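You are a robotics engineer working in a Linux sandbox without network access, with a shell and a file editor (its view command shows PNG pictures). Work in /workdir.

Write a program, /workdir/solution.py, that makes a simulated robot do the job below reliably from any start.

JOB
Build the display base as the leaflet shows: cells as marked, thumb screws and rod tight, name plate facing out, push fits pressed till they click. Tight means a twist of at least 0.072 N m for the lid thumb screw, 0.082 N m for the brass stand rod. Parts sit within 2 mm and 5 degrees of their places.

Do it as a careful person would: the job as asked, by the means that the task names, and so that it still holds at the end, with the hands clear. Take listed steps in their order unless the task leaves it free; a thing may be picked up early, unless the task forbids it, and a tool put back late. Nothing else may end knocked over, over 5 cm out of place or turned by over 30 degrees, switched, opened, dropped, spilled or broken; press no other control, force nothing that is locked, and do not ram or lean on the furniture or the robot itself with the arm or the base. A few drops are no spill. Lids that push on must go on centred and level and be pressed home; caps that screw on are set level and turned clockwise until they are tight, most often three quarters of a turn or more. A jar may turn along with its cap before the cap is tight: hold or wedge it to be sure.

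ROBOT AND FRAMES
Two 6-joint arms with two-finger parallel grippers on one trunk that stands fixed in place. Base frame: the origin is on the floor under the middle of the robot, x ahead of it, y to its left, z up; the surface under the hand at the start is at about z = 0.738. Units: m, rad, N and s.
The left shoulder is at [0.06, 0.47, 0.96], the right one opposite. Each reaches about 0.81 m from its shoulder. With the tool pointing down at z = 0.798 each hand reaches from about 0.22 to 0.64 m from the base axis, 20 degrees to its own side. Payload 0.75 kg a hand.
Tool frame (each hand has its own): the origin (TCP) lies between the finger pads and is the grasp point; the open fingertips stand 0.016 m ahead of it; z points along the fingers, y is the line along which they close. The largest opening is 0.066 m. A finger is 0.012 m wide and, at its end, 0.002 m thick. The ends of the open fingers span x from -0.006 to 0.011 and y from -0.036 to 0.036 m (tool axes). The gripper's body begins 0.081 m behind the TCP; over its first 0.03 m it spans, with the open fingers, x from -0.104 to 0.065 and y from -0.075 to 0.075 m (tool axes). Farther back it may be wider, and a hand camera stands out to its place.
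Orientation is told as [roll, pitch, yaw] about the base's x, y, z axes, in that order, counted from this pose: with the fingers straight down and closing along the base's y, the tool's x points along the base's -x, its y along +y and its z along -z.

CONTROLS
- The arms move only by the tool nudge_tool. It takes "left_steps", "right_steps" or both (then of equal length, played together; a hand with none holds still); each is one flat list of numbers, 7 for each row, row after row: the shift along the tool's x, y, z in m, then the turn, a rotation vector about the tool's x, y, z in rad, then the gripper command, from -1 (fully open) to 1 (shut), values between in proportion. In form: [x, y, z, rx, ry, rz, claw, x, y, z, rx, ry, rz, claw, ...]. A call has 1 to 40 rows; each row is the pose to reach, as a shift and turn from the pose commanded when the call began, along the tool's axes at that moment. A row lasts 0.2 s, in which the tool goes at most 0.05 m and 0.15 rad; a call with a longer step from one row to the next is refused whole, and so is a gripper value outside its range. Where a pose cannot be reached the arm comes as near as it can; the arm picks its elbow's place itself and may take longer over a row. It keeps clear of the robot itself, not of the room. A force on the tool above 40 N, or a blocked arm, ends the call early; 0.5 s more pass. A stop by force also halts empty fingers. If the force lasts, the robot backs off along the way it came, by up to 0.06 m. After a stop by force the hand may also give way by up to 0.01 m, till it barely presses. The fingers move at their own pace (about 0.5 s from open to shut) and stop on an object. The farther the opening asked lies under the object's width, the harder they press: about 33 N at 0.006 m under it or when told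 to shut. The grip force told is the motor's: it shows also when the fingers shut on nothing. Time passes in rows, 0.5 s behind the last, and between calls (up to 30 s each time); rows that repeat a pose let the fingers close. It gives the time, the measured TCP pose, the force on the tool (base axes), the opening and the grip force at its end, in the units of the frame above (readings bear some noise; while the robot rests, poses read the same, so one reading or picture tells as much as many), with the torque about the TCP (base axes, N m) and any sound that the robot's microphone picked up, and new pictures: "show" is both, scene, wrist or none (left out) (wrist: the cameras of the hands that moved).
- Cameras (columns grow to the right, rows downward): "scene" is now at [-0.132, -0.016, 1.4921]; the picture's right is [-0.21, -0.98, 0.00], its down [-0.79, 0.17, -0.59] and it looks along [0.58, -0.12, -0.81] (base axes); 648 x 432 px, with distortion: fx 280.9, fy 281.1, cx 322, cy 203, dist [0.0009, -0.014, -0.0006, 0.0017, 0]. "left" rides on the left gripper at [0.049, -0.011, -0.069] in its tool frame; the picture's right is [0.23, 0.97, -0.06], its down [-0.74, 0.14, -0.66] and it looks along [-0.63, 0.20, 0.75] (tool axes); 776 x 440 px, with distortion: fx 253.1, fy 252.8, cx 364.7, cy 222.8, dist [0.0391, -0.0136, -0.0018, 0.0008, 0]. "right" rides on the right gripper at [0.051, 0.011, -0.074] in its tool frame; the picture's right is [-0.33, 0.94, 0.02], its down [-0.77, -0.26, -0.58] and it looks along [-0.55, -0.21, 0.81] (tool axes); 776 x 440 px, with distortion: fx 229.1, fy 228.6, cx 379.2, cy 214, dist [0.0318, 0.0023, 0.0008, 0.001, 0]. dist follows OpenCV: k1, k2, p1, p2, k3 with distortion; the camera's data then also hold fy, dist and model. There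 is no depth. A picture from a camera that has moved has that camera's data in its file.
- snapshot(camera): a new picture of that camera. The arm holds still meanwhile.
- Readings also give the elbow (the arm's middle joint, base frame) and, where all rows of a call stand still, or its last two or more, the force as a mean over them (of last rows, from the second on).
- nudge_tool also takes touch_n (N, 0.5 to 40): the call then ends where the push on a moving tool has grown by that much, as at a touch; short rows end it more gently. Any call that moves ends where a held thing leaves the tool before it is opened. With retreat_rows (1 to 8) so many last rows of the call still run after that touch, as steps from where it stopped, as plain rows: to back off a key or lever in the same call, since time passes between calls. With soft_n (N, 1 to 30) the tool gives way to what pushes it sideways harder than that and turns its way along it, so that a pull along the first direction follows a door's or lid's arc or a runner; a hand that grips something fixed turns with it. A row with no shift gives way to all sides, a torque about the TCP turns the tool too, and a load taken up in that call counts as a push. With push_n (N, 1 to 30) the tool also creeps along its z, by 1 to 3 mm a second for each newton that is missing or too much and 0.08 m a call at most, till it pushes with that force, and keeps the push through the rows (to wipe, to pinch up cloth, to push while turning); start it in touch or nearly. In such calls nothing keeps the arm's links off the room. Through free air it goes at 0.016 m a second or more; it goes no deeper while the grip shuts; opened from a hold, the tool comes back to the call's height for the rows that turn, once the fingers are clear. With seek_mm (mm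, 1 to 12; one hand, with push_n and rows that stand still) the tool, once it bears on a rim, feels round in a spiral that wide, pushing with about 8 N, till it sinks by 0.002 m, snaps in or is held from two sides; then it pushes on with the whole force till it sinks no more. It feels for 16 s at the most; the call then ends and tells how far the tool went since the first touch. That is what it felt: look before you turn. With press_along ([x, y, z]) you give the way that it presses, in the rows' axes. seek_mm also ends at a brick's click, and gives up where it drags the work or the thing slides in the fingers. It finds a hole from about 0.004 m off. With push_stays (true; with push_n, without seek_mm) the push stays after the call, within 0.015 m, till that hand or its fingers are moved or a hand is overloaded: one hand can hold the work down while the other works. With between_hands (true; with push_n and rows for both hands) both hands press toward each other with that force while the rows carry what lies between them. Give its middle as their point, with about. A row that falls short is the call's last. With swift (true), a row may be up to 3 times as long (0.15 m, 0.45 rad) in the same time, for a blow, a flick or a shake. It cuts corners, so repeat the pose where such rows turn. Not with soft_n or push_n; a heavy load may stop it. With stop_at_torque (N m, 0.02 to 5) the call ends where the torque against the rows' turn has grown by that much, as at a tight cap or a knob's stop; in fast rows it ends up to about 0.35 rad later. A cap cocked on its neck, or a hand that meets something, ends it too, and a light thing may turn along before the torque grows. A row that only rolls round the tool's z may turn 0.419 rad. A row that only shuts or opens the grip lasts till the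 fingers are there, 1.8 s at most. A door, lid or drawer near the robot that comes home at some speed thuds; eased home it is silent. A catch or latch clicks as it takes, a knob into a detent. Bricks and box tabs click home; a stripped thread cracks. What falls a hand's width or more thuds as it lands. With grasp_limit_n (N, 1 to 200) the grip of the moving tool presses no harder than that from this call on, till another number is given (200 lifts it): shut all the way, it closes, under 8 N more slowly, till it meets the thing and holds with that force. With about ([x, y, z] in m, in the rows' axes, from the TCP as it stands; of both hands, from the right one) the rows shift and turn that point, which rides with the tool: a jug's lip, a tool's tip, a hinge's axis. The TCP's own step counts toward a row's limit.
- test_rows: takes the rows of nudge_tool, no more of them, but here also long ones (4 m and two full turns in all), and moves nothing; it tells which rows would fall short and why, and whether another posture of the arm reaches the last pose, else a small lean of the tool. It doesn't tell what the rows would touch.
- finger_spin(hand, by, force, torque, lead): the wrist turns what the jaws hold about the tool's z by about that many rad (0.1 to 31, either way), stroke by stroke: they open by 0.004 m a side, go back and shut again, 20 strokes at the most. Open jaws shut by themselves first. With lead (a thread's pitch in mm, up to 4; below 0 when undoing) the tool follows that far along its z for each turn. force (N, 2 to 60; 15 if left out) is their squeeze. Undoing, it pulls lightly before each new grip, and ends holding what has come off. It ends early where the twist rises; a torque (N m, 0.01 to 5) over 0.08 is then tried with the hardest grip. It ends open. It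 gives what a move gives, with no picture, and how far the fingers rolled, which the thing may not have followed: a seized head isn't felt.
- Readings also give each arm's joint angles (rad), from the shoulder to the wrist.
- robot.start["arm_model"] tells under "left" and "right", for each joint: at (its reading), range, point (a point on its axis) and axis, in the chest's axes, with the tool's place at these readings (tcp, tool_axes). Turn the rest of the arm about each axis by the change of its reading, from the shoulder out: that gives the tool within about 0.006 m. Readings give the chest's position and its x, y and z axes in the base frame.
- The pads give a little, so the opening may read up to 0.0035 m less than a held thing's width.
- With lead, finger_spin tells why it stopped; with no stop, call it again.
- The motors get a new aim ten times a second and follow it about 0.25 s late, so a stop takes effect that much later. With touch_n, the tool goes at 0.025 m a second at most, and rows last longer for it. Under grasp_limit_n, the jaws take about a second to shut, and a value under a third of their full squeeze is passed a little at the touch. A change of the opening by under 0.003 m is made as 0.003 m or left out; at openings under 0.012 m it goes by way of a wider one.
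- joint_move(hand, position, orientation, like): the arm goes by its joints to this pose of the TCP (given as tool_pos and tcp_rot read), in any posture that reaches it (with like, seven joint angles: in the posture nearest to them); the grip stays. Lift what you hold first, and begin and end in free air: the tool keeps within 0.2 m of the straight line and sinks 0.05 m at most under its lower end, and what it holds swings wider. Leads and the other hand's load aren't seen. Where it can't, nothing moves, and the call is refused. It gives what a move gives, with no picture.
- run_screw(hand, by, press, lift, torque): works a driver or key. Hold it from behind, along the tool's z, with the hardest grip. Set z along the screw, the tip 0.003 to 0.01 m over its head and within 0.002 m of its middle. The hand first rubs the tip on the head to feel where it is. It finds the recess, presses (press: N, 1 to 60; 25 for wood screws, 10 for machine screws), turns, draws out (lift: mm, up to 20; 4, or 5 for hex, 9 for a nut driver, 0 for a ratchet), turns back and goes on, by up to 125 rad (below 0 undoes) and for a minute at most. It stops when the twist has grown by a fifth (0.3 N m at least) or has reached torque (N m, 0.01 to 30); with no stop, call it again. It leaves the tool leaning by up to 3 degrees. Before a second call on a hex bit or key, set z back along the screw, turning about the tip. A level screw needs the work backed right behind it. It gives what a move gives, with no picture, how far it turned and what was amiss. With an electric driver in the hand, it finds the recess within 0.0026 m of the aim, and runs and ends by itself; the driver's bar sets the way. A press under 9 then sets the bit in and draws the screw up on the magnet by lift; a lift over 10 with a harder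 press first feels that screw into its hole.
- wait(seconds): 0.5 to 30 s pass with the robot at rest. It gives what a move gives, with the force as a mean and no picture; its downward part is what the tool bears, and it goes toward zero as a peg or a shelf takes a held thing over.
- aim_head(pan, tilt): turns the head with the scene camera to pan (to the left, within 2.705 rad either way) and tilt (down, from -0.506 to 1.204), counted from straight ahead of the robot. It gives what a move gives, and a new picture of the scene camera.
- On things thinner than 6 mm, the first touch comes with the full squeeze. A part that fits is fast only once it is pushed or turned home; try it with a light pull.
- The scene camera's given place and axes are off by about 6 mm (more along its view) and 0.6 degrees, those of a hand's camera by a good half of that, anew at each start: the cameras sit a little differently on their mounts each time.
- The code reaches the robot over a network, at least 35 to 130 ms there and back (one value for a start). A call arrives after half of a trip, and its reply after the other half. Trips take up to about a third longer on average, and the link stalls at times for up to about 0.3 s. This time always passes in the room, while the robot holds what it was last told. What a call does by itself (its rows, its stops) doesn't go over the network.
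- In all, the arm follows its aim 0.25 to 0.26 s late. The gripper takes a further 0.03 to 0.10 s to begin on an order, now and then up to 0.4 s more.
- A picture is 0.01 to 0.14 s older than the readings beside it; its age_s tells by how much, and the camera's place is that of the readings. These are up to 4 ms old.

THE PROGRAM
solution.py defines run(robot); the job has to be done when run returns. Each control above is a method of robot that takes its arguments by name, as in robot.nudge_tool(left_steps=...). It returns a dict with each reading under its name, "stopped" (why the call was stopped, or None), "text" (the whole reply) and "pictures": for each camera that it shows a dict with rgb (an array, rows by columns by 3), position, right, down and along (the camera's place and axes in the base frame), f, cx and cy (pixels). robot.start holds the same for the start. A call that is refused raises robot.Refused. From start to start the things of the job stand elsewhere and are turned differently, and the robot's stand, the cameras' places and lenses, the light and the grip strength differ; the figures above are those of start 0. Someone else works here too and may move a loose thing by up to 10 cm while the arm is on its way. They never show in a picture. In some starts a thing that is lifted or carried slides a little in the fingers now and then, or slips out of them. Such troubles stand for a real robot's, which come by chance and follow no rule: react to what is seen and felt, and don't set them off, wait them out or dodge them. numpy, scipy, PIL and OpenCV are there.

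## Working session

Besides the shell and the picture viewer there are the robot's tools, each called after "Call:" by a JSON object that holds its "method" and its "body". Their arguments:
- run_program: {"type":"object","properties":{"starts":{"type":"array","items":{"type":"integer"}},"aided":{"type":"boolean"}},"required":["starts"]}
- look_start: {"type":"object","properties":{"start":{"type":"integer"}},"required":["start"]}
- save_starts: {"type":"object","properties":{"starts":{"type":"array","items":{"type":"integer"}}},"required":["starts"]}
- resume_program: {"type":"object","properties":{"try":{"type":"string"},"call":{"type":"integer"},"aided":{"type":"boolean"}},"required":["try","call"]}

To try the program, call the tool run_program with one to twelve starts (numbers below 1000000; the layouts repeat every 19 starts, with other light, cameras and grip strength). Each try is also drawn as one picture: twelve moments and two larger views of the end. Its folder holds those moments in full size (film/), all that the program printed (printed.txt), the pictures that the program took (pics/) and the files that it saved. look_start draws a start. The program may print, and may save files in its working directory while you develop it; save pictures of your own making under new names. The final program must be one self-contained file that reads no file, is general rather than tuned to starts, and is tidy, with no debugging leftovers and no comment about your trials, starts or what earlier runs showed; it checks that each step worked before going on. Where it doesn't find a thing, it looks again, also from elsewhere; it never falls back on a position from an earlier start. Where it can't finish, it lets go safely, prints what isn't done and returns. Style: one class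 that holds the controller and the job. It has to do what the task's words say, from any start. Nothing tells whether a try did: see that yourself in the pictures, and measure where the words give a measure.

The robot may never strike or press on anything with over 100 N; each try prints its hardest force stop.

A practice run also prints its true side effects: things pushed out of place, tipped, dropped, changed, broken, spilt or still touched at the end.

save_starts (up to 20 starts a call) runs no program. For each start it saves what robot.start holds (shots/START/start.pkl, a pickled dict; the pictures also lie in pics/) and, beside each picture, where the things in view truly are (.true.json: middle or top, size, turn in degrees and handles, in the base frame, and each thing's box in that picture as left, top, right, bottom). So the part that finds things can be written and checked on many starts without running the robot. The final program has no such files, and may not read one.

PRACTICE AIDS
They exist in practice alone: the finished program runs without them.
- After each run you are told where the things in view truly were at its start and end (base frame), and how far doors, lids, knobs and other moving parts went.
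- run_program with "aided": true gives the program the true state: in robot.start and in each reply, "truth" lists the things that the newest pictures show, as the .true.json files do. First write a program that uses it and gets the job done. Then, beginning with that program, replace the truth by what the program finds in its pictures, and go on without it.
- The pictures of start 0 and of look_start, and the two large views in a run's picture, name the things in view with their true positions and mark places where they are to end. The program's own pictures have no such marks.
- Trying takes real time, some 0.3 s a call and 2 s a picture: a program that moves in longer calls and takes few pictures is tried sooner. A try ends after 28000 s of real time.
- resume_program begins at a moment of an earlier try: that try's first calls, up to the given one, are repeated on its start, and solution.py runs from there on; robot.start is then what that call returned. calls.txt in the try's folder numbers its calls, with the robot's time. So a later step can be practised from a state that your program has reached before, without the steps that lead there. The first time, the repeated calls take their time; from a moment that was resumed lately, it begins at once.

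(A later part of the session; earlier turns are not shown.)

```bash
cd /workdir; cat src/n_look.py src/o_plan.py
```

```text
    # ------------------------------------------------------------ looking

    def look(self, arm):
        """A new picture from a hand's camera, placed where the camera truly is."""
        view = make_view(self.listen(self.robot.snapshot(camera=arm.hand))["pictures"][arm.hand])
        self.place_view(arm, view, arm.q, arm.width)
        return view

    def place_view(self, arm, view, q, width):
        view.arm, view.q, view.width, view.tool = arm, q, width, self.tool(arm, q)
        view.pose, view.cover = view.tool @ self.mount(arm), fingers_at(view.tool, width)

    def sighting_miss(self, arm, sighting, errors):
        """How far a camera pose that was measured lies from the one that the errors give."""
        camera, stretch = self.mount(arm, errors), 1.0
        if sighting.q is not None:
            camera = self.tool(arm, sighting.q, errors) @ camera
            stretch = arm.scale * (1 + errors[24]) / sighting.scale
        pivot = pose(p=stretch * sighting.pivot)
        return step_between(pivot, camera @ inv(pose(sighting.camera, stretch * sighting.camera[:3, 3])) @ pivot)

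    def sighting_slopes(self, arm, sighting, steps):
        miss = self.sighting_miss(arm, sighting, arm.errors)
        return miss, np.array([100 * (self.sighting_miss(arm, sighting, arm.errors + step / 100) - miss) for step in steps.T]).T

    def calibrate(self, arm, view):
        """Learns from where a picture shows the fingers and the kit how the arm's readings err."""
        known = [(self.box.model, self.box.pose), (self.mat.model, self.mat.pose)]
        ray = unit(view.tool[:3, 3] - view.pose[:3, 3])
        trials = ((None, moved_view(view, inv(view.tool)), fingers_at(np.eye(4), view.width), [], np.zeros(3)),
                  (view.q, view, known, self.scenery(self.box, self.mat), view.pose[:3, 3] - ray * view.pose[2, 3] / ray[2]))
        trials[0][1].cover = []
        for q, seen, things, others, pivot in trials:
            sighting = Record(q=q, camera=seen.pose, pivot=pivot, scale=self.scale)
            slopes = self.sighting_slopes(arm, sighting, arm.doubt)[1]
            doubt = np.linalg.cholesky(slopes @ slopes.T + spread(1, 0.3) ** 2)
            for rough in (1, 0.3):
                result = fit([moved_view(seen, sighting.camera @ inv(seen.pose))], things, others, pivot,
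                             rough * doubt + (1 - rough) * spread(1.5, 0.5))
                sighting.camera = inv(result.move) @ sighting.camera
            good = result.share > 0.55 and result.count > 60
            if good:
                sighting.weights = np.linalg.inv(np.linalg.cholesky(result.covariance + spread(0.2, 0.06) ** 2))
                arm.sightings.append(sighting)
        for _ in range(2):
            weight, pull = np.eye(len(arm.sizes)), arm.errors / (arm.sizes + 1e-12)
            for sighting in arm.sightings:
                miss, slopes = (sighting.weights @ a for a in self.sighting_slopes(arm, sighting, np.diag(arm.sizes)))
                trust = 1 / (1 + miss @ miss / 20) if hasattr(sighting, "used") else 1.0
                weight, pull, sighting.used = weight + trust * slopes.T @ slopes, pull + trust * slopes.T @ miss, True
            arm.errors = arm.errors - arm.sizes * np.linalg.solve(weight, pull)
        arm.doubt = arm.sizes[:, None] * np.linalg.cholesky(np.linalg.inv(weight))
        if arm.sizes[24]:
            self.set_scale(arm.scale * (1 + arm.errors[24]))
        return good

    def set_scale(self, scale):
        self.scale = scale
        self.mat = Record(kind="mat", model=solid(mat_shapes(), scale), pose=np.eye(4))
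        self.box = Record(kind="box", model=solid(box_shapes(), scale), pose=np.eye(4))

    def vantage(self, arm, point, distance, lowest, earlier=()):
        """A pose of the tool from which its camera sees a point well, unlike the earlier postures given."""
        random = np.random.default_rng(len(earlier))
        mount, options = self.mount(arm), []
        sight = unit(mount[:3, :3] @ (0, -0.3, 1) * (1, 0.3, 1))
        for _ in range(500):
            R = turn(np.r_[random.normal(size=2) * 0.35, 0]) @ rz(random.uniform(0, 2 * math.pi)) @ POINTING_DOWN
            far = distance * random.uniform(1, 1.25)
            T = pose(R, point - R @ (mount[:3, 3] + far * sight))
            q = self.joints(arm, T)
            if q is not None and T[2, 3] > lowest and R[2, 2] < -0.7:
                novelty = min([norm((q - other) * (1, 1, 1, 2, 1, 0.7)) for other in earlier] + [1.3])
                cost = 5 * (R @ sight)[2] + 2 * far / distance - novelty + 0.1 * norm(q - arm.q) + 3 * max(0.7 - q[2], 0)
                options.append((cost, len(options), T))
        for _, _, T in sorted(options):
            if self.clearance(arm, T, 0.03) >= 0.025:
                return T
        return None

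    def survey(self):
        """Finds the kit from the head, then looks it over with both hands, which also calibrates them."""
        for arm in self.arms.values():
            arm.mount = inv(arm.read) @ make_view(self.robot.start["pictures"][arm.hand]).pose
            self.jump(arm, pose(POINTING_DOWN, PARK[arm.hand]))
            arm.parked = True
        for pan, tilt in ((-0.1, 0.9), (0.2, 1.0), (-0.4, 0.8)):
            view = make_view(self.take(self.robot.aim_head(pan=pan, tilt=tilt))["pictures"]["scene"])
            self.kit, scale, share = find_kit(view)
            if share > 0.45:
                break
        else:
            raise Setback("the kit is not to be seen")
        self.set_scale(scale)
        self.furniture = find_leaflet(moved_view(view, inv(self.kit)))
        views = []
        for hand, side in (("right", 1), ("left", -1)):
            arm = self.call_up(self.arms[hand])
            arm.scale = self.scale
            arm.sizes[24] *= not views
            postures, good = [], 0
            for x, y in SURVEY_SPOTS:
                T = self.vantage(arm, np.array([side * x, y, 0]) * MM, 0.26, 0.2 if good else 0.23, postures)
                if T is not None:
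                    self.travel(arm, T)
                    postures.append(arm.q)
                    views.append(self.look(arm))
                    good += self.calibrate(arm, views[-1])
            if good < 3:
                raise Setback(f"the {hand} hand's camera does not make out the kit")
            arm.scale, arm.sizes[24], arm.errors[24] = self.scale, 0, 0
        for view in views:
            self.place_view(view.arm, view, view.q, view.width)
        return views

    def search(self, views):
        """Adds the missing parts that the views show to those that are known."""
        for view in views:
            expect(view, self.scenery() + self.furniture)
        for kind in MAIN_COLOURS:
            wanted = COUNTS[kind] - sum(part.kind == kind for part in self.parts)
            model = solid(PART_SHAPES[kind], self.scale)
            for find in find_parts(views, kind, model, self.scenery() + self.furniture, wanted)[:wanted] if wanted else []:
                if find.score > 0.65:
                    self.parts.append(Record(kind=kind, model=model, pose=find.pose, step=None, fast=False))
                    for view in views:
                        expect_too(view, model, find.pose)

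    def look_round(self, arm, points, distance):
        """Pictures of some points, each from another side."""
        views = []
        for point in points:
            T = self.vantage(self.call_up(arm), point, distance, 0.5 * distance, [view.q for view in views])
            if T is not None:
                arm.claw = -1.0
                self.travel(arm, T)
                views.append(self.observe(arm))
        return views

    def forget(self, part):
        self.parts = [other for other in self.parts if other is not part]

    def observe(self, arm):
        """A new picture, which also tells where the mat and the box have slid and how high the hand truly is."""
        view = self.look(arm)
        self.track(view, [self.mat], [self.box, *self.parts], 2, 0.4)
        if norm(view.tool[:2, 3] - self.box.pose[:2, 3]) < 0.22:
            view.shows_box = self.track(view, [self.box, *(part for part in self.parts if part.step is not None)], [], 4, 2)
        return view

    def track(self, view, group, riders, shift, angle):
        """Follows things that slide on their base; what else the picture shows to be amiss is put down to the arm."""
        arm, pivot = view.arm, view.tool[:3, 3] * (1, 1, 0) + 0.02 * UP
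        held = [(arm.load.model, view.tool @ arm.load.in_hand)] if arm.load else []
        result = self.match([view], group, pivot, spread((shift, shift, 1.5), (0.4, 0.4, angle)), held)
        if result.share < 0.55 or result.count < 60:
            return False
        slid = stepped(pose(p=pivot), step_between(pose(p=pivot), result.move @ pose(p=pivot)) * (1, 1, 0, 0, 0, 1)) @ pose(p=-pivot)
        for thing in (*group, *riders):
            thing.pose = slid @ thing.pose
        arm.fix = slid @ inv(result.move) @ arm.fix
        self.place_view(arm, view, view.q, view.width)
        return True

    def match(self, views, group, pivot, doubt, others=()):
        """The best fit for things that move as one, sought close to where they were and then more widely."""
        things, others = [(thing.model, thing.pose) for thing in group], [*self.scenery(*group), *others]
        best = None
        for rough in (0.3, 1):
            result = fit(views, things, others, pivot, rough * doubt, 3)
            if not best or result.share > best.share + 0.03:
                best = result
        result = fit(views, [(model, best.move @ T) for model, T in things], others, apply(best.move, pivot), 0.3 * doubt, 3, False)
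        result.move = result.move @ best.move
        return result

    def refit(self, views, thing, doubt, pivot=None):
        """Where pictures show a thing near its known pose, and the share of its edges that they show there."""
        result = self.match(views, [thing], apply(thing.pose, thing.model.middle if pivot is None else pivot), doubt)
        return result.move @ thing.pose, result.share

    # ------------------------------------------------------------ choosing grasps

    def grasps(self, grips):
        """All ways to take a part by some of GRIPS, each with the tool's turn in the part's frame."""
        return [Record(R=rz(angle * DEG) @ ry(pitch * DEG) @ POINTING_DOWN, point=np.array(point) * self.scale * MM,
                       width=width * self.scale * MM, depths=np.array(depths) * MM, cost=0.1 * rank)
                for rank, (point, angles, width, depths) in enumerate(grips)
                for angle in angles for pitch in np.arange(-135, 136, 7.5)]

    def grasp_pose(self, grasp, P, depth):
        """The pose of the tool that grips a part lying at P."""
        return P @ pose(grasp.R, grasp.point) @ pose(p=depth * UP - TIP)

    def strain(self, q, T):
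        """How awkward a posture is."""
        tilt = math.acos(np.clip(-T[2, 2], -1, 1))
        return (tilt ** 2 + 0.3 * tilt + 3 * max(0.75 - q[2], 0) + 3 * max(0.5 - q[4], 0)
                + 2 * max(abs(q[5]) - 2.7, 0) + 0.02 * abs(q[5]))

    def station(self, part, P, final=False):
        """How each arm can hold a part at P, as {(hand, grasp): [(cost, part pose)]}, leaving obstacles for later."""
        fold, ways = SYMMETRY[part.kind], {}
        poses = [P @ pose(rz(2 * math.pi * k / fold)) for k in range(fold)]
        grasps = self.grasps(GRIPS[part.kind] + ([] if final else SPARE_GRIPS.get(part.kind, [])))
        for (number, grasp), S in itertools.product(enumerate(grasps), poses):
            _, slant, rise = S[2, :3] @ grasp.R
            if rise < 0.05 and abs(slant) < 0.55:
                T = self.grasp_pose(grasp, S, grasp.depths[0])
                for arm in self.arms.values():
                    q = self.joints(arm, T)
                    if q is not None and q[2] > 0.5 and abs(q[5]) < 2.95:
                        ways.setdefault((arm.hand, number), []).append((self.strain(q, T) + 4 * slant ** 2, S))
        return Record(grasps=grasps, margin=(2.5 if final else 4) * MM, checked={}, obstacles=self.scenery(part) + self.furniture,
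                      ways={key: sorted(way, key=lambda option: option[0]) for key, way in ways.items()})

    def clear_way(self, station, key, grasp, depth):
        """The cheapest way of a station for one arm and grasp in which the hand has room: (cost, part pose) or None."""
        if (key, depth) not in station.checked:
            arm, best = self.arms[key[0]], None
            for cost, S in station.ways[key]:
                if best and cost >= best[0]:
                    break
                T = self.grasp_pose(grasp, S, depth)
                opening = grasp.width + 2 * station.margin
                room = self.room(T, opening, station.obstacles)
                if room < 0.8 * MM:
                    opening = grasp.width + 3.5 * MM
                    room, cost = self.room(T, opening, station.obstacles), cost + 0.6
                cost += 0.2 * max(2 - room / MM, 0)
                if room > 0.3 * MM and (not best or cost < best[0]) and self.line(arm, T, shifted(T, 0.05 * UP)):
                    best = (cost, S, opening)
            station.checked[key, depth] = best
        return station.checked[key, depth]

    def room(self, T, width, obstacles):
        """The gap left round the hand at T and on its way up from there; its body needs more than its fingers."""
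        gap = 3 * MM
        for rise in (0, 0.012, 0.035):
            *fingers, body = hand_at(shifted(T, rise * UP), width)
            gap = min(gap_between([body], obstacles, gap + 4 * MM) - 4 * MM, gap_between(fingers, obstacles, gap))
            if gap < 0:
                break
        return gap

    def link(self, part, start, end):
        """The best single grasp that takes a part from one station to another, or None."""
        grasps, best = start.grasps, None
        keys = sorted((start.ways[key][0][0] + end.ways[key][0][0] + grasps[key[1]].cost, key)
                      for key in start.ways if key in end.ways)
        for least, key in keys:
            grasp = grasps[key[1]]
            for rank, depth in enumerate(grasp.depths):
                if best and least + 0.15 * rank + 0.05 >= best.cost:
                    break
                own = hand_at(self.grasp_pose(grasp, np.eye(4), depth), grasp.width + 8 * MM)
                if gap_between(own, [(part.model, np.eye(4))], MM) < 0.6 * MM:
                    continue
                pick = self.clear_way(start, key, grasp, depth)
                place = pick and self.clear_way(end, key, grasp, depth)
                if place and (not best or pick[0] + place[0] + grasp.cost + 0.15 * rank < best.cost):
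                    best = Record(cost=pick[0] + place[0] + grasp.cost + 0.15 * rank, arm=self.arms[key[0]], grasp=grasp,
                                  depth=depth, start=pick[1], end=place[1], opening=pick[2], release=place[2], final=True)
        return best

    def free_spots(self, part):
        """Places on the mat with room to put a part down, those within easy reach of both arms first."""
        shoulders = np.array([apply(inv(self.kit), SHOULDER[hand])[:2] for hand in HANDS])
        size = norm(part.model.high - part.model.low) / 2
        x, y = np.meshgrid(np.arange(-0.36, 0.37, 0.015), np.arange(-0.135, 0.1, 0.015))
        spots = np.c_[x.ravel(), y.ravel(), np.full(x.size, MM)]
        room = np.minimum(0.4 * self.scale - abs(spots[:, 0]), 0.15 * self.scale - abs(spots[:, 1] + 0.02)) + 0.01
        spots = apply(self.mat.pose, spots)
        for model, T in self.scenery(part):
            points = apply(T, model.frame)
            points = points[points[:, 2] > MM, :2][::2]
            room = np.minimum(room, norm(spots[:, None, :2] - points).min(1, initial=1))
        cost = norm(spots[:, None, :2] - shoulders).max(1) + 4 * np.maximum(size + 0.03 - room, 0)
        chosen = []
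        for spot in spots[np.argsort(cost)][room[np.argsort(cost)] > size + 0.005]:
            if len(chosen) < 5 and all(norm(spot - other) > 0.06 for other in chosen):
                chosen.append(spot * (1, 1, 0))
        return chosen

    def route(self, part, goal):
        """The next carry toward a goal: straight there, or else to a spot from which one more carry will do."""
        start, end = self.station(part, part.pose), self.station(part, goal, final=True)
        best = self.link(part, start, end)
        for spot in self.free_spots(part):
            if best and best.cost < (1.9 if best.final else 5):
                break
            for rest in rest_poses(part.kind, part.model, FACES[part.kind][part.kind == "rod"], 8):
                between = self.station(part, shifted(rest, spot))
                first = self.link(part, start, between)
                second = first and self.link(part, between, end)
                if second and (not best or 0.6 * first.cost + second.cost + 0.7 < best.cost):
                    best = first
                    best.cost, best.final = 0.6 * first.cost + second.cost + 0.7, False
            if best:
                break
        return best
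```

```bash
cd /workdir; cat src/p_handle.py src/q_seat.py src/r_screw.py src/s_job.py
```

```text
    # ------------------------------------------------------------ picking up and putting down

    def open_to(self, arm, width):
        """Sets the opening that the fingers take with the next move."""
        arm.claw = float(np.clip(1 - 2 * width / OPENING, -1, 1))

    def grip(self, arm, width):
        self.open_to(arm, width)
        self.send(arm, [arm.aim] * 2)

    def lift(self, arm, height):
        """Draws the hand up, as straight as the arm allows."""
        T = self.tool(arm)
        path = self.raised(arm, T, T[2, 3] + height) or [arm.q - (0, 2 * height, 0, 0, 0, 0)]
        self.follow(arm, self.eased(arm, [arm.q, *path], 0.02), free=False)

    def recognise(self, views, part, doubt):
        """Updates a loose part's pose from pictures taken close to it."""
        T, share = self.refit(views, part, doubt)
        if share < 0.55:
            raise Setback(f"the {part.kind} is not where it was")
        part.pose = T

    def pick(self, part, plan):
        arm, grasp = self.call_up(plan.arm), plan.grasp
        part.pose = plan.start
        self.open_to(arm, grasp.width + 0.025)
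        self.travel(arm, shifted(self.grasp_pose(grasp, part.pose, plan.depth), 0.045 * UP))
        views = [self.observe(arm)]
        self.recognise(views, part, spread((4, 4, 0.7), (2, 2, 8)))
        T = self.grasp_pose(grasp, part.pose, plan.depth)
        if self.room(shifted(T, MM * UP), plan.opening, self.scenery(part)) < -1.5 * MM:
            raise Setback(f"the {part.kind} has shifted")
        self.open_to(arm, plan.opening)
        self.settle(arm, shifted(T, 0.018 * UP), TIP, MM, 3)
        self.settle(arm, T, TIP, 0.8 * MM, 2)
        self.recognise([self.look(arm), *views], part, spread((2, 2, 0.7), (2, 2, 4)))
        self.grip(arm, 0)
        if abs(arm.width - grasp.width + MM) > 2.5 * MM or arm.width < 0.5 * MM:
            raise Setback(f"the fingers missed the {part.kind}")
        held = inv(self.tool(arm)) @ part.pose
        squared = turn_onto(held[:3, :3] @ grasp.R[:, 1], np.array([0, 1.0, 0])) @ held[:3, :3]
        part.in_hand = pose(squared, apply(held, grasp.point) * (1, 0, 1)) @ pose(p=-grasp.point)
        arm.load, part.plan, part.origin = part, plan, part.pose
        self.lift(arm, 0.045)
        self.check_hold(arm, self.look(arm), 1.5)

    def check_hold(self, arm, view, play=0.6):
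        """Sees how the load sits in the fingers; it slides up or down and turns between the pads more easily than else."""
        part = arm.load
        if arm.width < max(part.plan.grasp.width - 6 * MM, 0.5 * MM):
            raise Setback(f"the {part.kind} has slipped")
        part.pose = view.tool @ part.in_hand
        doubt = np.c_[spread((play, 0.4, play / 2), (1.5, 5, 1.5), view.tool), np.r_[2 * MM * UP, 0, 0, 0]]
        T, share = self.refit([view], part, doubt, part.plan.grasp.point)
        if share < 0.7:
            wide = self.refit([view], part, spread((4, 0.4, 4), (2, 15, 2), view.tool), part.plan.grasp.point)
            T, share = wide if wide[1] > share + 0.08 else (T, share)
        if share < 0.4:
            raise Setback(f"the {part.kind} has shifted in the fingers")
        before, after = (project(view, apply(P, part.model.frame)) for P in (part.pose, T))
        if norm(after - before)[at_pixels(view.valid, before)].mean() > 0.4:
            part.pose, part.in_hand = T, inv(view.tool) @ T

    def release(self, arm):
        part = arm.load
        self.grip(arm, part.plan.release)
        part.pose, arm.load = self.tool(arm) @ part.in_hand, None
        self.lift(arm, 0.035)

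    def put_down(self, arm, P):
        """Sets the load down in the pose P."""
        part = arm.load
        self.travel(arm, shifted(P, 0.04 * UP) @ inv(part.in_hand))
        self.check_hold(arm, self.observe(arm))
        self.settle(arm, shifted(P, 0.025 * UP) @ inv(part.in_hand), TIP, MM, 2)
        self.slide(arm, shifted(P, -1.5 * MM * UP) @ inv(part.in_hand), 0.005, free=False)
        self.press(arm, [1, 0])
        self.release(arm)

    def put_back(self, arm):
        """Sets the load down where it came from, or else on any face and free spot that suit the hold."""
        part, options = arm.load, []
        obstacles = self.scenery() + self.furniture
        places = [(0.0 if norm(part.origin[:2, 3] - self.box.pose[:2, 3]) > 0.11 else 5.0, part.origin)]
        for spot, (rank, face) in itertools.product(self.free_spots(part), enumerate(FACES[part.kind][part.kind == "rod":])):
            places += [(1.0 + rank, shifted(rest, spot)) for rest in rest_poses(part.kind, part.model, face, 8)]
        for (cost, P), k in itertools.product(places, range(SYMMETRY[part.kind])):
            P = P @ pose(rz(2 * math.pi * k / SYMMETRY[part.kind]))
            T = P @ inv(part.in_hand)
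            q = self.joints(arm, shifted(T, 0.04 * UP)) if T[2, 2] < 0 else None
            if q is not None:
                overlap = max(-self.room(T, part.plan.release, obstacles), 0)
                options.append((cost + self.strain(q, T) + overlap / MM, len(options), shifted(P, overlap * UP)))
        if not options:
            raise Setback(f"there is nowhere to put the {part.kind} down")
        self.put_down(arm, min(options)[2])

    # ------------------------------------------------------------ fitting parts

    def goal(self, step):
        """The pose in which a step's part has to end."""
        support = next(thing for thing in (self.box, *self.parts) if thing.kind == step.support)
        return support.pose @ pose(step.place, step.place[:3, 3] * self.scale * MM)

    def over(self, part, height, aside=(0, 0, 0), lean=(0, 0, 0)):
        """The pose of the tool that holds a part so high over its place, shifted aside and leaning."""
        P = self.goal(part.plan.step) @ part.plan.twin
        return stepped(P, np.r_[height * UP + aside, lean]) @ inv(part.in_hand)

    def height(self, arm):
        """How high the load is over its place."""
        part = arm.load
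        return (self.tool(arm) @ part.in_hand - self.goal(part.plan.step))[2, 3]

    def lower(self, arm, height, aside):
        """Feels the way down from a height in short steps, till the load rests on something."""
        while height > -2 * MM:
            self.slide(arm, self.over(arm.load, height - 4.5 * MM, aside), 0.002, free=False)
            if self.height(arm) > height - 2 * MM:
                return
            height = self.height(arm)

    def wiggle(self, arm, force):
        """Rubs the load round under a light push, so that it drops into a seat nearby."""
        part, count = arm.load, np.arange(1, 31)
        size, twist = force * count / count[-1], 0.003 * (SYMMETRY[part.kind] < ROUND)
        path = [self.joints(arm, self.over(part, self.height(arm), lean=angle * UP)) for angle in twist * size * np.sin(0.45 * count)]
        forces = np.c_[size * np.cos(1.05 * count), size * np.sin(1.05 * count), 0 * count] - 4 * UP
        self.bear(arm, path + path[:1], [*forces, -4 * UP], part.in_hand[:3, 3])

    def feel_for_hole(self, arm, aside):
        """Draws the leaning load's lower edge over its hole till it catches, then stands it up."""
        part = arm.load
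        fit, tip, obstacles = FITS[part.kind], part.in_hand[:3, 3], self.scenery() + self.furniture

        def leaning(way, along, height, share=1.0):
            return self.over(part, fit.rim + height * MM, aside + along * MM * way, share * fit.lean * np.cross(UP, way))

        def awkwardness(way):
            T = leaning(way, -4, 3)
            q = self.joints(arm, T)
            return math.inf if q is None else self.strain(q, T) - self.room(leaning(way, 0, -5), arm.width, obstacles) / MM

        way = min((side * unit(self.tool(arm)[:3, 1] * (1, 1, 0)) for side in (1, -1)), key=awkwardness)
        self.settle(arm, leaning(way, -4, 3), tip, 0.7 * MM, 3)
        self.slide(arm, leaning(way, -4, -1), 0.002, free=False)
        ramp = np.linspace(0, 1, 8)
        self.bear(arm, [self.joints(arm, leaning(way, 5 * k - 4, 0)) for k in ramp], np.outer(2.5 * ramp, way) - 3 * UP, tip)
        self.bear(arm, [self.joints(arm, leaning(way, 0, -3, 1 - k)) for k in (*ramp, 1, 1)],
                  np.outer([2] * 8 + [1, 0], way) - 3 * UP, tip)

    def press_home(self, arm, part, most):
        """Presses harder and harder, up to a force (N), till a part clicks."""
        last = 4
        for force in (*(force for force in (14, 23, 31) if force < most), most):
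            if force and not part.fast:
                self.press(arm, np.linspace(last, force, 4)[1:])
                last = force
        self.press(arm, [last / 2, 2, 1])

    def insert(self, arm):
        """Brings the load into its seat and lets go."""
        part = arm.load
        fit, tip = FITS[part.kind], part.in_hand[:3, 3]
        self.travel(arm, self.over(part, fit.rim + 0.03))
        self.check_hold(arm, self.observe(arm))
        self.settle(arm, self.over(part, fit.rim + 6 * MM), tip, 2 * MM, 2)
        ahead = np.cross(UP, self.tool(arm)[:3, 1])
        for aside in np.outer((0, 1.5, -1.5, 3, -3), ahead * MM):
            self.check_hold(arm, self.observe(arm))
            if self.room(self.over(part, fit.inside - 2 * MM), arm.width, self.scenery()) < -1.5 * MM:
                raise Setback(f"the {part.kind} sits badly in the fingers")
            if fit.lean:
                self.feel_for_hole(arm, aside)
                if fit.inside - 2 * MM < self.height(arm) < fit.rim - 2 * MM:
                    self.lower(arm, self.height(arm), aside)
            else:
                self.settle(arm, self.over(part, fit.rim + 3 * MM, aside), tip, 0.4 * MM, 3)
                self.lower(arm, fit.rim, aside)
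            for force in (2.5, 4):
                if not part.fast and fit.inside < self.height(arm) < fit.rim + (-2 if fit.lean else 3) * MM:
                    self.wiggle(arm, force)
            self.press_home(arm, part, fit.force if self.height(arm) < fit.inside + 4 * MM else 0)
            self.check_hold(arm, self.observe(arm))
            if part.fast or self.height(arm) < fit.inside:
                part.step = part.plan.step
                return self.release(arm)
            self.lift(arm, max(fit.rim - self.height(arm), 0) + 6 * MM)
        raise Setback(f"the {part.kind} does not find its seat")

    def seated(self, views, part):
        """Whether pictures show a part in the seat where it was let go; they also tell how deep."""
        goal, fit = self.goal(part.step) @ part.plan.twin, FITS[part.kind]
        part.pose = shifted(goal, fit.inside / 3 * UP)
        part.pose, share = self.refit(views, part, spread((0.6, 0.6, 1 + fit.inside / MM / 3), (2, 2, 1)), np.zeros(3))
        miss = step_between(goal, part.pose)
        return share > 0.5 and norm(miss[:2]) < 2.5 * MM and miss[2] < fit.inside + MM

    def poke(self, part):
        """Presses a part home with the fingertips; the board takes the push through its cap once that is on."""
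        top = next((other for other in self.parts if (part.kind, other.kind) == ("board", "cap") and other.step), part)
        options, obstacles = [], self.scenery(top) + self.furniture
        fold = SYMMETRY[top.kind]
        for grasp, k, arm in itertools.product(self.grasps(PRESSES[top.kind]), range(fold), self.arms.values()):
            hold = self.grasp_pose(grasp, pose(rz(2 * math.pi * k / fold)), 0)
            T = top.pose @ hold
            on_top = apply(T, TIP)[2] > top.pose[2, 3]
            q = self.joints(arm, shifted(T, 0.03 * UP)) if T[2, 2] < -0.6 and abs(T[2, 1]) < 0.15 and on_top else None
            if q is not None and q[2] > 0.55:
                corner = np.array([np.clip(-25 * T[2, 0], -4.5, 4.5), 0, 0]) * MM
                cost = 3 * self.strain(q, T) + 0.1 * norm(q - arm.q) + 0.5 * arm.parked
                options.append((cost, len(options), arm, hold @ pose(p=-corner), grasp.width))
        for _, _, arm, hold, width in sorted(options):
            if self.room(top.pose @ hold, width, obstacles) > 0:
                break
        else:
            raise Setback(f"no hand can press the {part.kind}")
        self.open_to(self.call_up(arm), 0.04)
        self.travel(arm, shifted(top.pose @ hold, 0.025 * UP))
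        self.observe(arm)
        self.open_to(arm, width)
        self.settle(arm, shifted(top.pose @ hold, 6 * MM * UP), TIP, 0.7 * MM, 3)
        self.slide(arm, shifted(top.pose @ hold, -2 * MM * UP), 0.003, free=False)
        self.press_home(arm, part, 35)
        self.lift(arm, 0.03)
        if not part.fast:
            raise Setback(f"the {part.kind} does not click")

    # ------------------------------------------------------------ screwing

    def swing(self, part):
        """The arm that turns an upright part farthest in one hold, and the tool's poses about its axis, clockwise."""
        heights, width, _ = THREADS[part.kind]
        obstacles, best = self.scenery(part) + self.furniture, (3, None, None)
        axis = pose(p=self.goal(part.step)[:3, 3])
        for tilt, height, arm in itertools.product((0, -12, -22, 22, -30, 30, -36, -42, 42, -50), heights, self.arms.values()):
            hold = pose(ry(tilt * DEG) @ POINTING_DOWN, height * part.model.unit * UP) @ pose(p=4.5 * MM * UP - TIP)
            if best[0] > 60 or gap_between([(HAND_BODY, hold)], [(part.model, pose(p=7 * MM * UP))], 0.01) < 8 * MM:
                continue
            poses = [pose(rz(-yaw * DEG)) @ hold for yaw in range(0, 360, 5)]
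            joints = [self.joints(arm, axis @ T) for T in poses]
            free = [q is not None and q[2] > 0.55 and q[4] > 0.4 and abs(q[5]) < 2.95
                    and self.line(arm, axis @ T, shifted(axis @ T, 0.03 * UP))
                    and self.room(shifted(axis @ T, 2 * MM * UP), (width + 14) * MM, obstacles) > 1.5 * MM
                    for q, T in zip(joints, poses)]
            arc = []
            for k in range(-len(poses), len(poses)):
                smooth = free[k] and arc and abs(joints[k] - joints[k - 1]).max() < 0.25
                arc = [*arc, poses[k]] if smooth else [poses[k]] if free[k] else []
                if len(arc) * (1 - abs(tilt) / 150) > best[0]:
                    best = (len(arc) * (1 - abs(tilt) / 150), arm, arc)
        if not best[1]:
            raise Setback(f"no hand can turn the {part.kind}")
        return best[1:]

    def tighten(self, part):
        """Turns a threaded part, stroke by stroke, till it is down and the hardest grip slips on it."""
        _, width, most = THREADS[part.kind]
        arm, arc = self.swing(part)
        upright = arc[0][2, 2] < -0.999
        speed, stroke = 0.09 if upright else 0.04, (len(arc) - 1) * 5 / 360

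        def holds():
            return pose(p=self.goal(part.step)[:3, 3]) @ arc

        self.open_to(self.call_up(arm), (width + 22) * MM)
        self.travel(arm, holds()[0] @ pose(p=-0.025 * UP))
        self.observe(arm)
        heights, slipped = [], 0
        while slipped < 2:
            if len(heights) * stroke > most:
                raise Setback(f"the {part.kind} does not get tight")
            self.open_to(arm, (width + 14) * MM)
            self.settle(arm, holds()[0], TIP, 1.2 * MM, 2)
            part.pose, share = self.refit([self.observe(arm)], part, spread((0.3, 0.3, 2), (0.7, 0.7, 0)), np.zeros(3))
            heights.append((part.pose - self.goal(part.step))[2, 3])
            path = [q for q in (self.joints(arm, T) for T in holds()) if q is not None]
            self.grip(arm, 0)
            if abs(arm.width - width * part.model.unit + MM) > 2.5 * MM:
                raise Setback(f"the fingers missed the {part.kind}")
            rows = [path[0]] + self.eased(arm, path, speed)[:-4]
            self.bear(arm, rows, [-6 * UP] * len(rows), swift=upright)
            twist = arm.wrench[3:] @ arm.read[:3, 2] / arm.read[2, 2]
            down = np.mean(heights[-2:]) < 1.5 * MM
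            slipped = slipped + 1 if down and twist > 0.13 else 0
            self.note(heights[-1] / MM, share, twist, (arm.aim - arm.q)[5] * 1e3)
            self.press(arm, [2, 0])
            self.open_to(arm, (width + 14) * MM)
            back = self.eased(arm, [arm.q, *path[-4::-1]], speed) if slipped < 2 else []
            self.follow(arm, [arm.q] * 3 + back, swift=upright)
        self.slide(arm, self.tool(arm) @ pose(p=-0.025 * UP), free=False)

    # ------------------------------------------------------------ the job

    def loose(self, kind):
        return [part for part in self.parts if part.kind == kind and not part.step]

    def nearest_arm(self, point):
        return min(self.arms.values(), key=lambda arm: norm(apply(self.kit, point) - SHOULDER[arm.hand]) + 0.04 * arm.parked)

    def seek(self, kind, point=None):
        """Looks for a missing part: round the point where it was last, then all over the table."""
        rounds = [[np.array([side * x, y, 0]) * MM for x, y in SURVEY_SPOTS] for side in (1, -1)]
        if point is not None:
            rounds = [[point * (1, 1, 0)] * 3, *sorted(rounds, key=lambda points: norm(np.mean(points, 0) - point))]
        for points in rounds:
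            if sum(part.kind == kind for part in self.parts) < COUNTS[kind]:
                self.search(self.look_round(self.nearest_arm(np.mean(points, 0)), points, 0.22))

    def fetch(self, step):
        """Takes up a part for a step in a grasp that suits its place; on the way it may be put down and taken anew."""
        for _ in range(4):
            if not self.loose(step.kind):
                self.seek(step.kind)
            plans = [(plan.cost, number, plan, part) for number, part in enumerate(self.loose(step.kind))
                     if (plan := self.route(part, self.goal(step)))]
            if not plans:
                raise Setback(f"no {step.kind} is found that a hand can take")
            _, _, plan, self.in_work = min(plans)
            plan.step, plan.twin = step, inv(self.goal(step)) @ plan.end
            self.pick(self.in_work, plan)
            if plan.final:
                return plan.arm
            self.put_down(plan.arm, plan.end)
        raise Setback(f"no grasp takes the {step.kind} to its place")

    def place(self, step):
        arm = self.fetch(step)
        part = arm.load
        self.insert(arm)
        if not part.fast:
            self.grip(arm, 0.05)
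            if not self.seated([self.observe(arm)], part):
                raise Setback(f"the {part.kind} does not sit in its place")

    def fasten(self, part):
        self.in_work = part
        if part.kind in PRESSES:
            self.poke(part)
        elif part.kind in THREADS:
            self.tighten(part)
        part.fast = True

    def undone(self):
        """What is left to do, in order, as (step, part in its seat or None); both screws go in before one is tightened."""
        seats = [(step, next((part for part in self.parts if part.step is step), None)) for step in STEPS]
        kinds = [step.kind for step in STEPS]
        return sorted((seat for seat in seats if not (seat[1] and seat[1].fast)),
                      key=lambda seat: (kinds.index(seat[0].kind), bool(seat[1]) and seat[0].kind == "screw"))

    def free_hands(self):
        """Lets go of whatever is held, where it is safe, and draws the hands up."""
        for arm in self.arms.values():
            part = arm.load
            if part and part.fast:
                part.step = part.plan.step
            if part and not part.step and arm.width > MM:
                self.lift(arm, 0.035)
                self.put_back(arm)
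            elif not arm.parked:
                self.press(arm, [0])
                self.grip(arm, arm.width + 6 * MM)
                if part:
                    part.pose, arm.load = self.tool(arm) @ part.in_hand, None
                self.lift(arm, 0.04)

    def recover(self, stubborn):
        """Frees the hands and looks anew at the part in work; one that stubbornly won't click will be taken out again."""
        self.free_hands()
        part = self.in_work
        if not part or part.fast:
            return
        point = apply(part.pose, part.model.middle)
        if part.step and not (stubborn and part.kind in PRESSES):
            if self.seated(self.look_round(self.nearest_arm(point), [point] * 2, 0.19), part):
                return
        self.forget(part)
        self.seek(part.kind, point)

    def build(self):
        """Works through the leaflet; after a setback the step is taken up again from what the cameras then show."""
        self.search(self.survey())
        setbacks, upset = {}, False
        while self.undone():
            key = id(self.undone()[0][0])
            try:
                if upset:
                    self.recover(stubborn=setbacks.get(key, 0) % 3 == 0)
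                upset = False
                for step, part in self.undone()[:1]:
                    self.fasten(part) if part else self.place(step)
            except (Setback, self.robot.Refused) as setback:
                self.say(setback)
                setbacks[key], upset = setbacks.get(key, 0) + 1, True
                if setbacks[key] > 8:
                    return
            for step, part in itertools.product(STEPS, self.parts):
                if part.step is step and part.fast:
                    part.pose = self.goal(step)

    def say(self, setback):
        print(f"Setback: {setback}")
```

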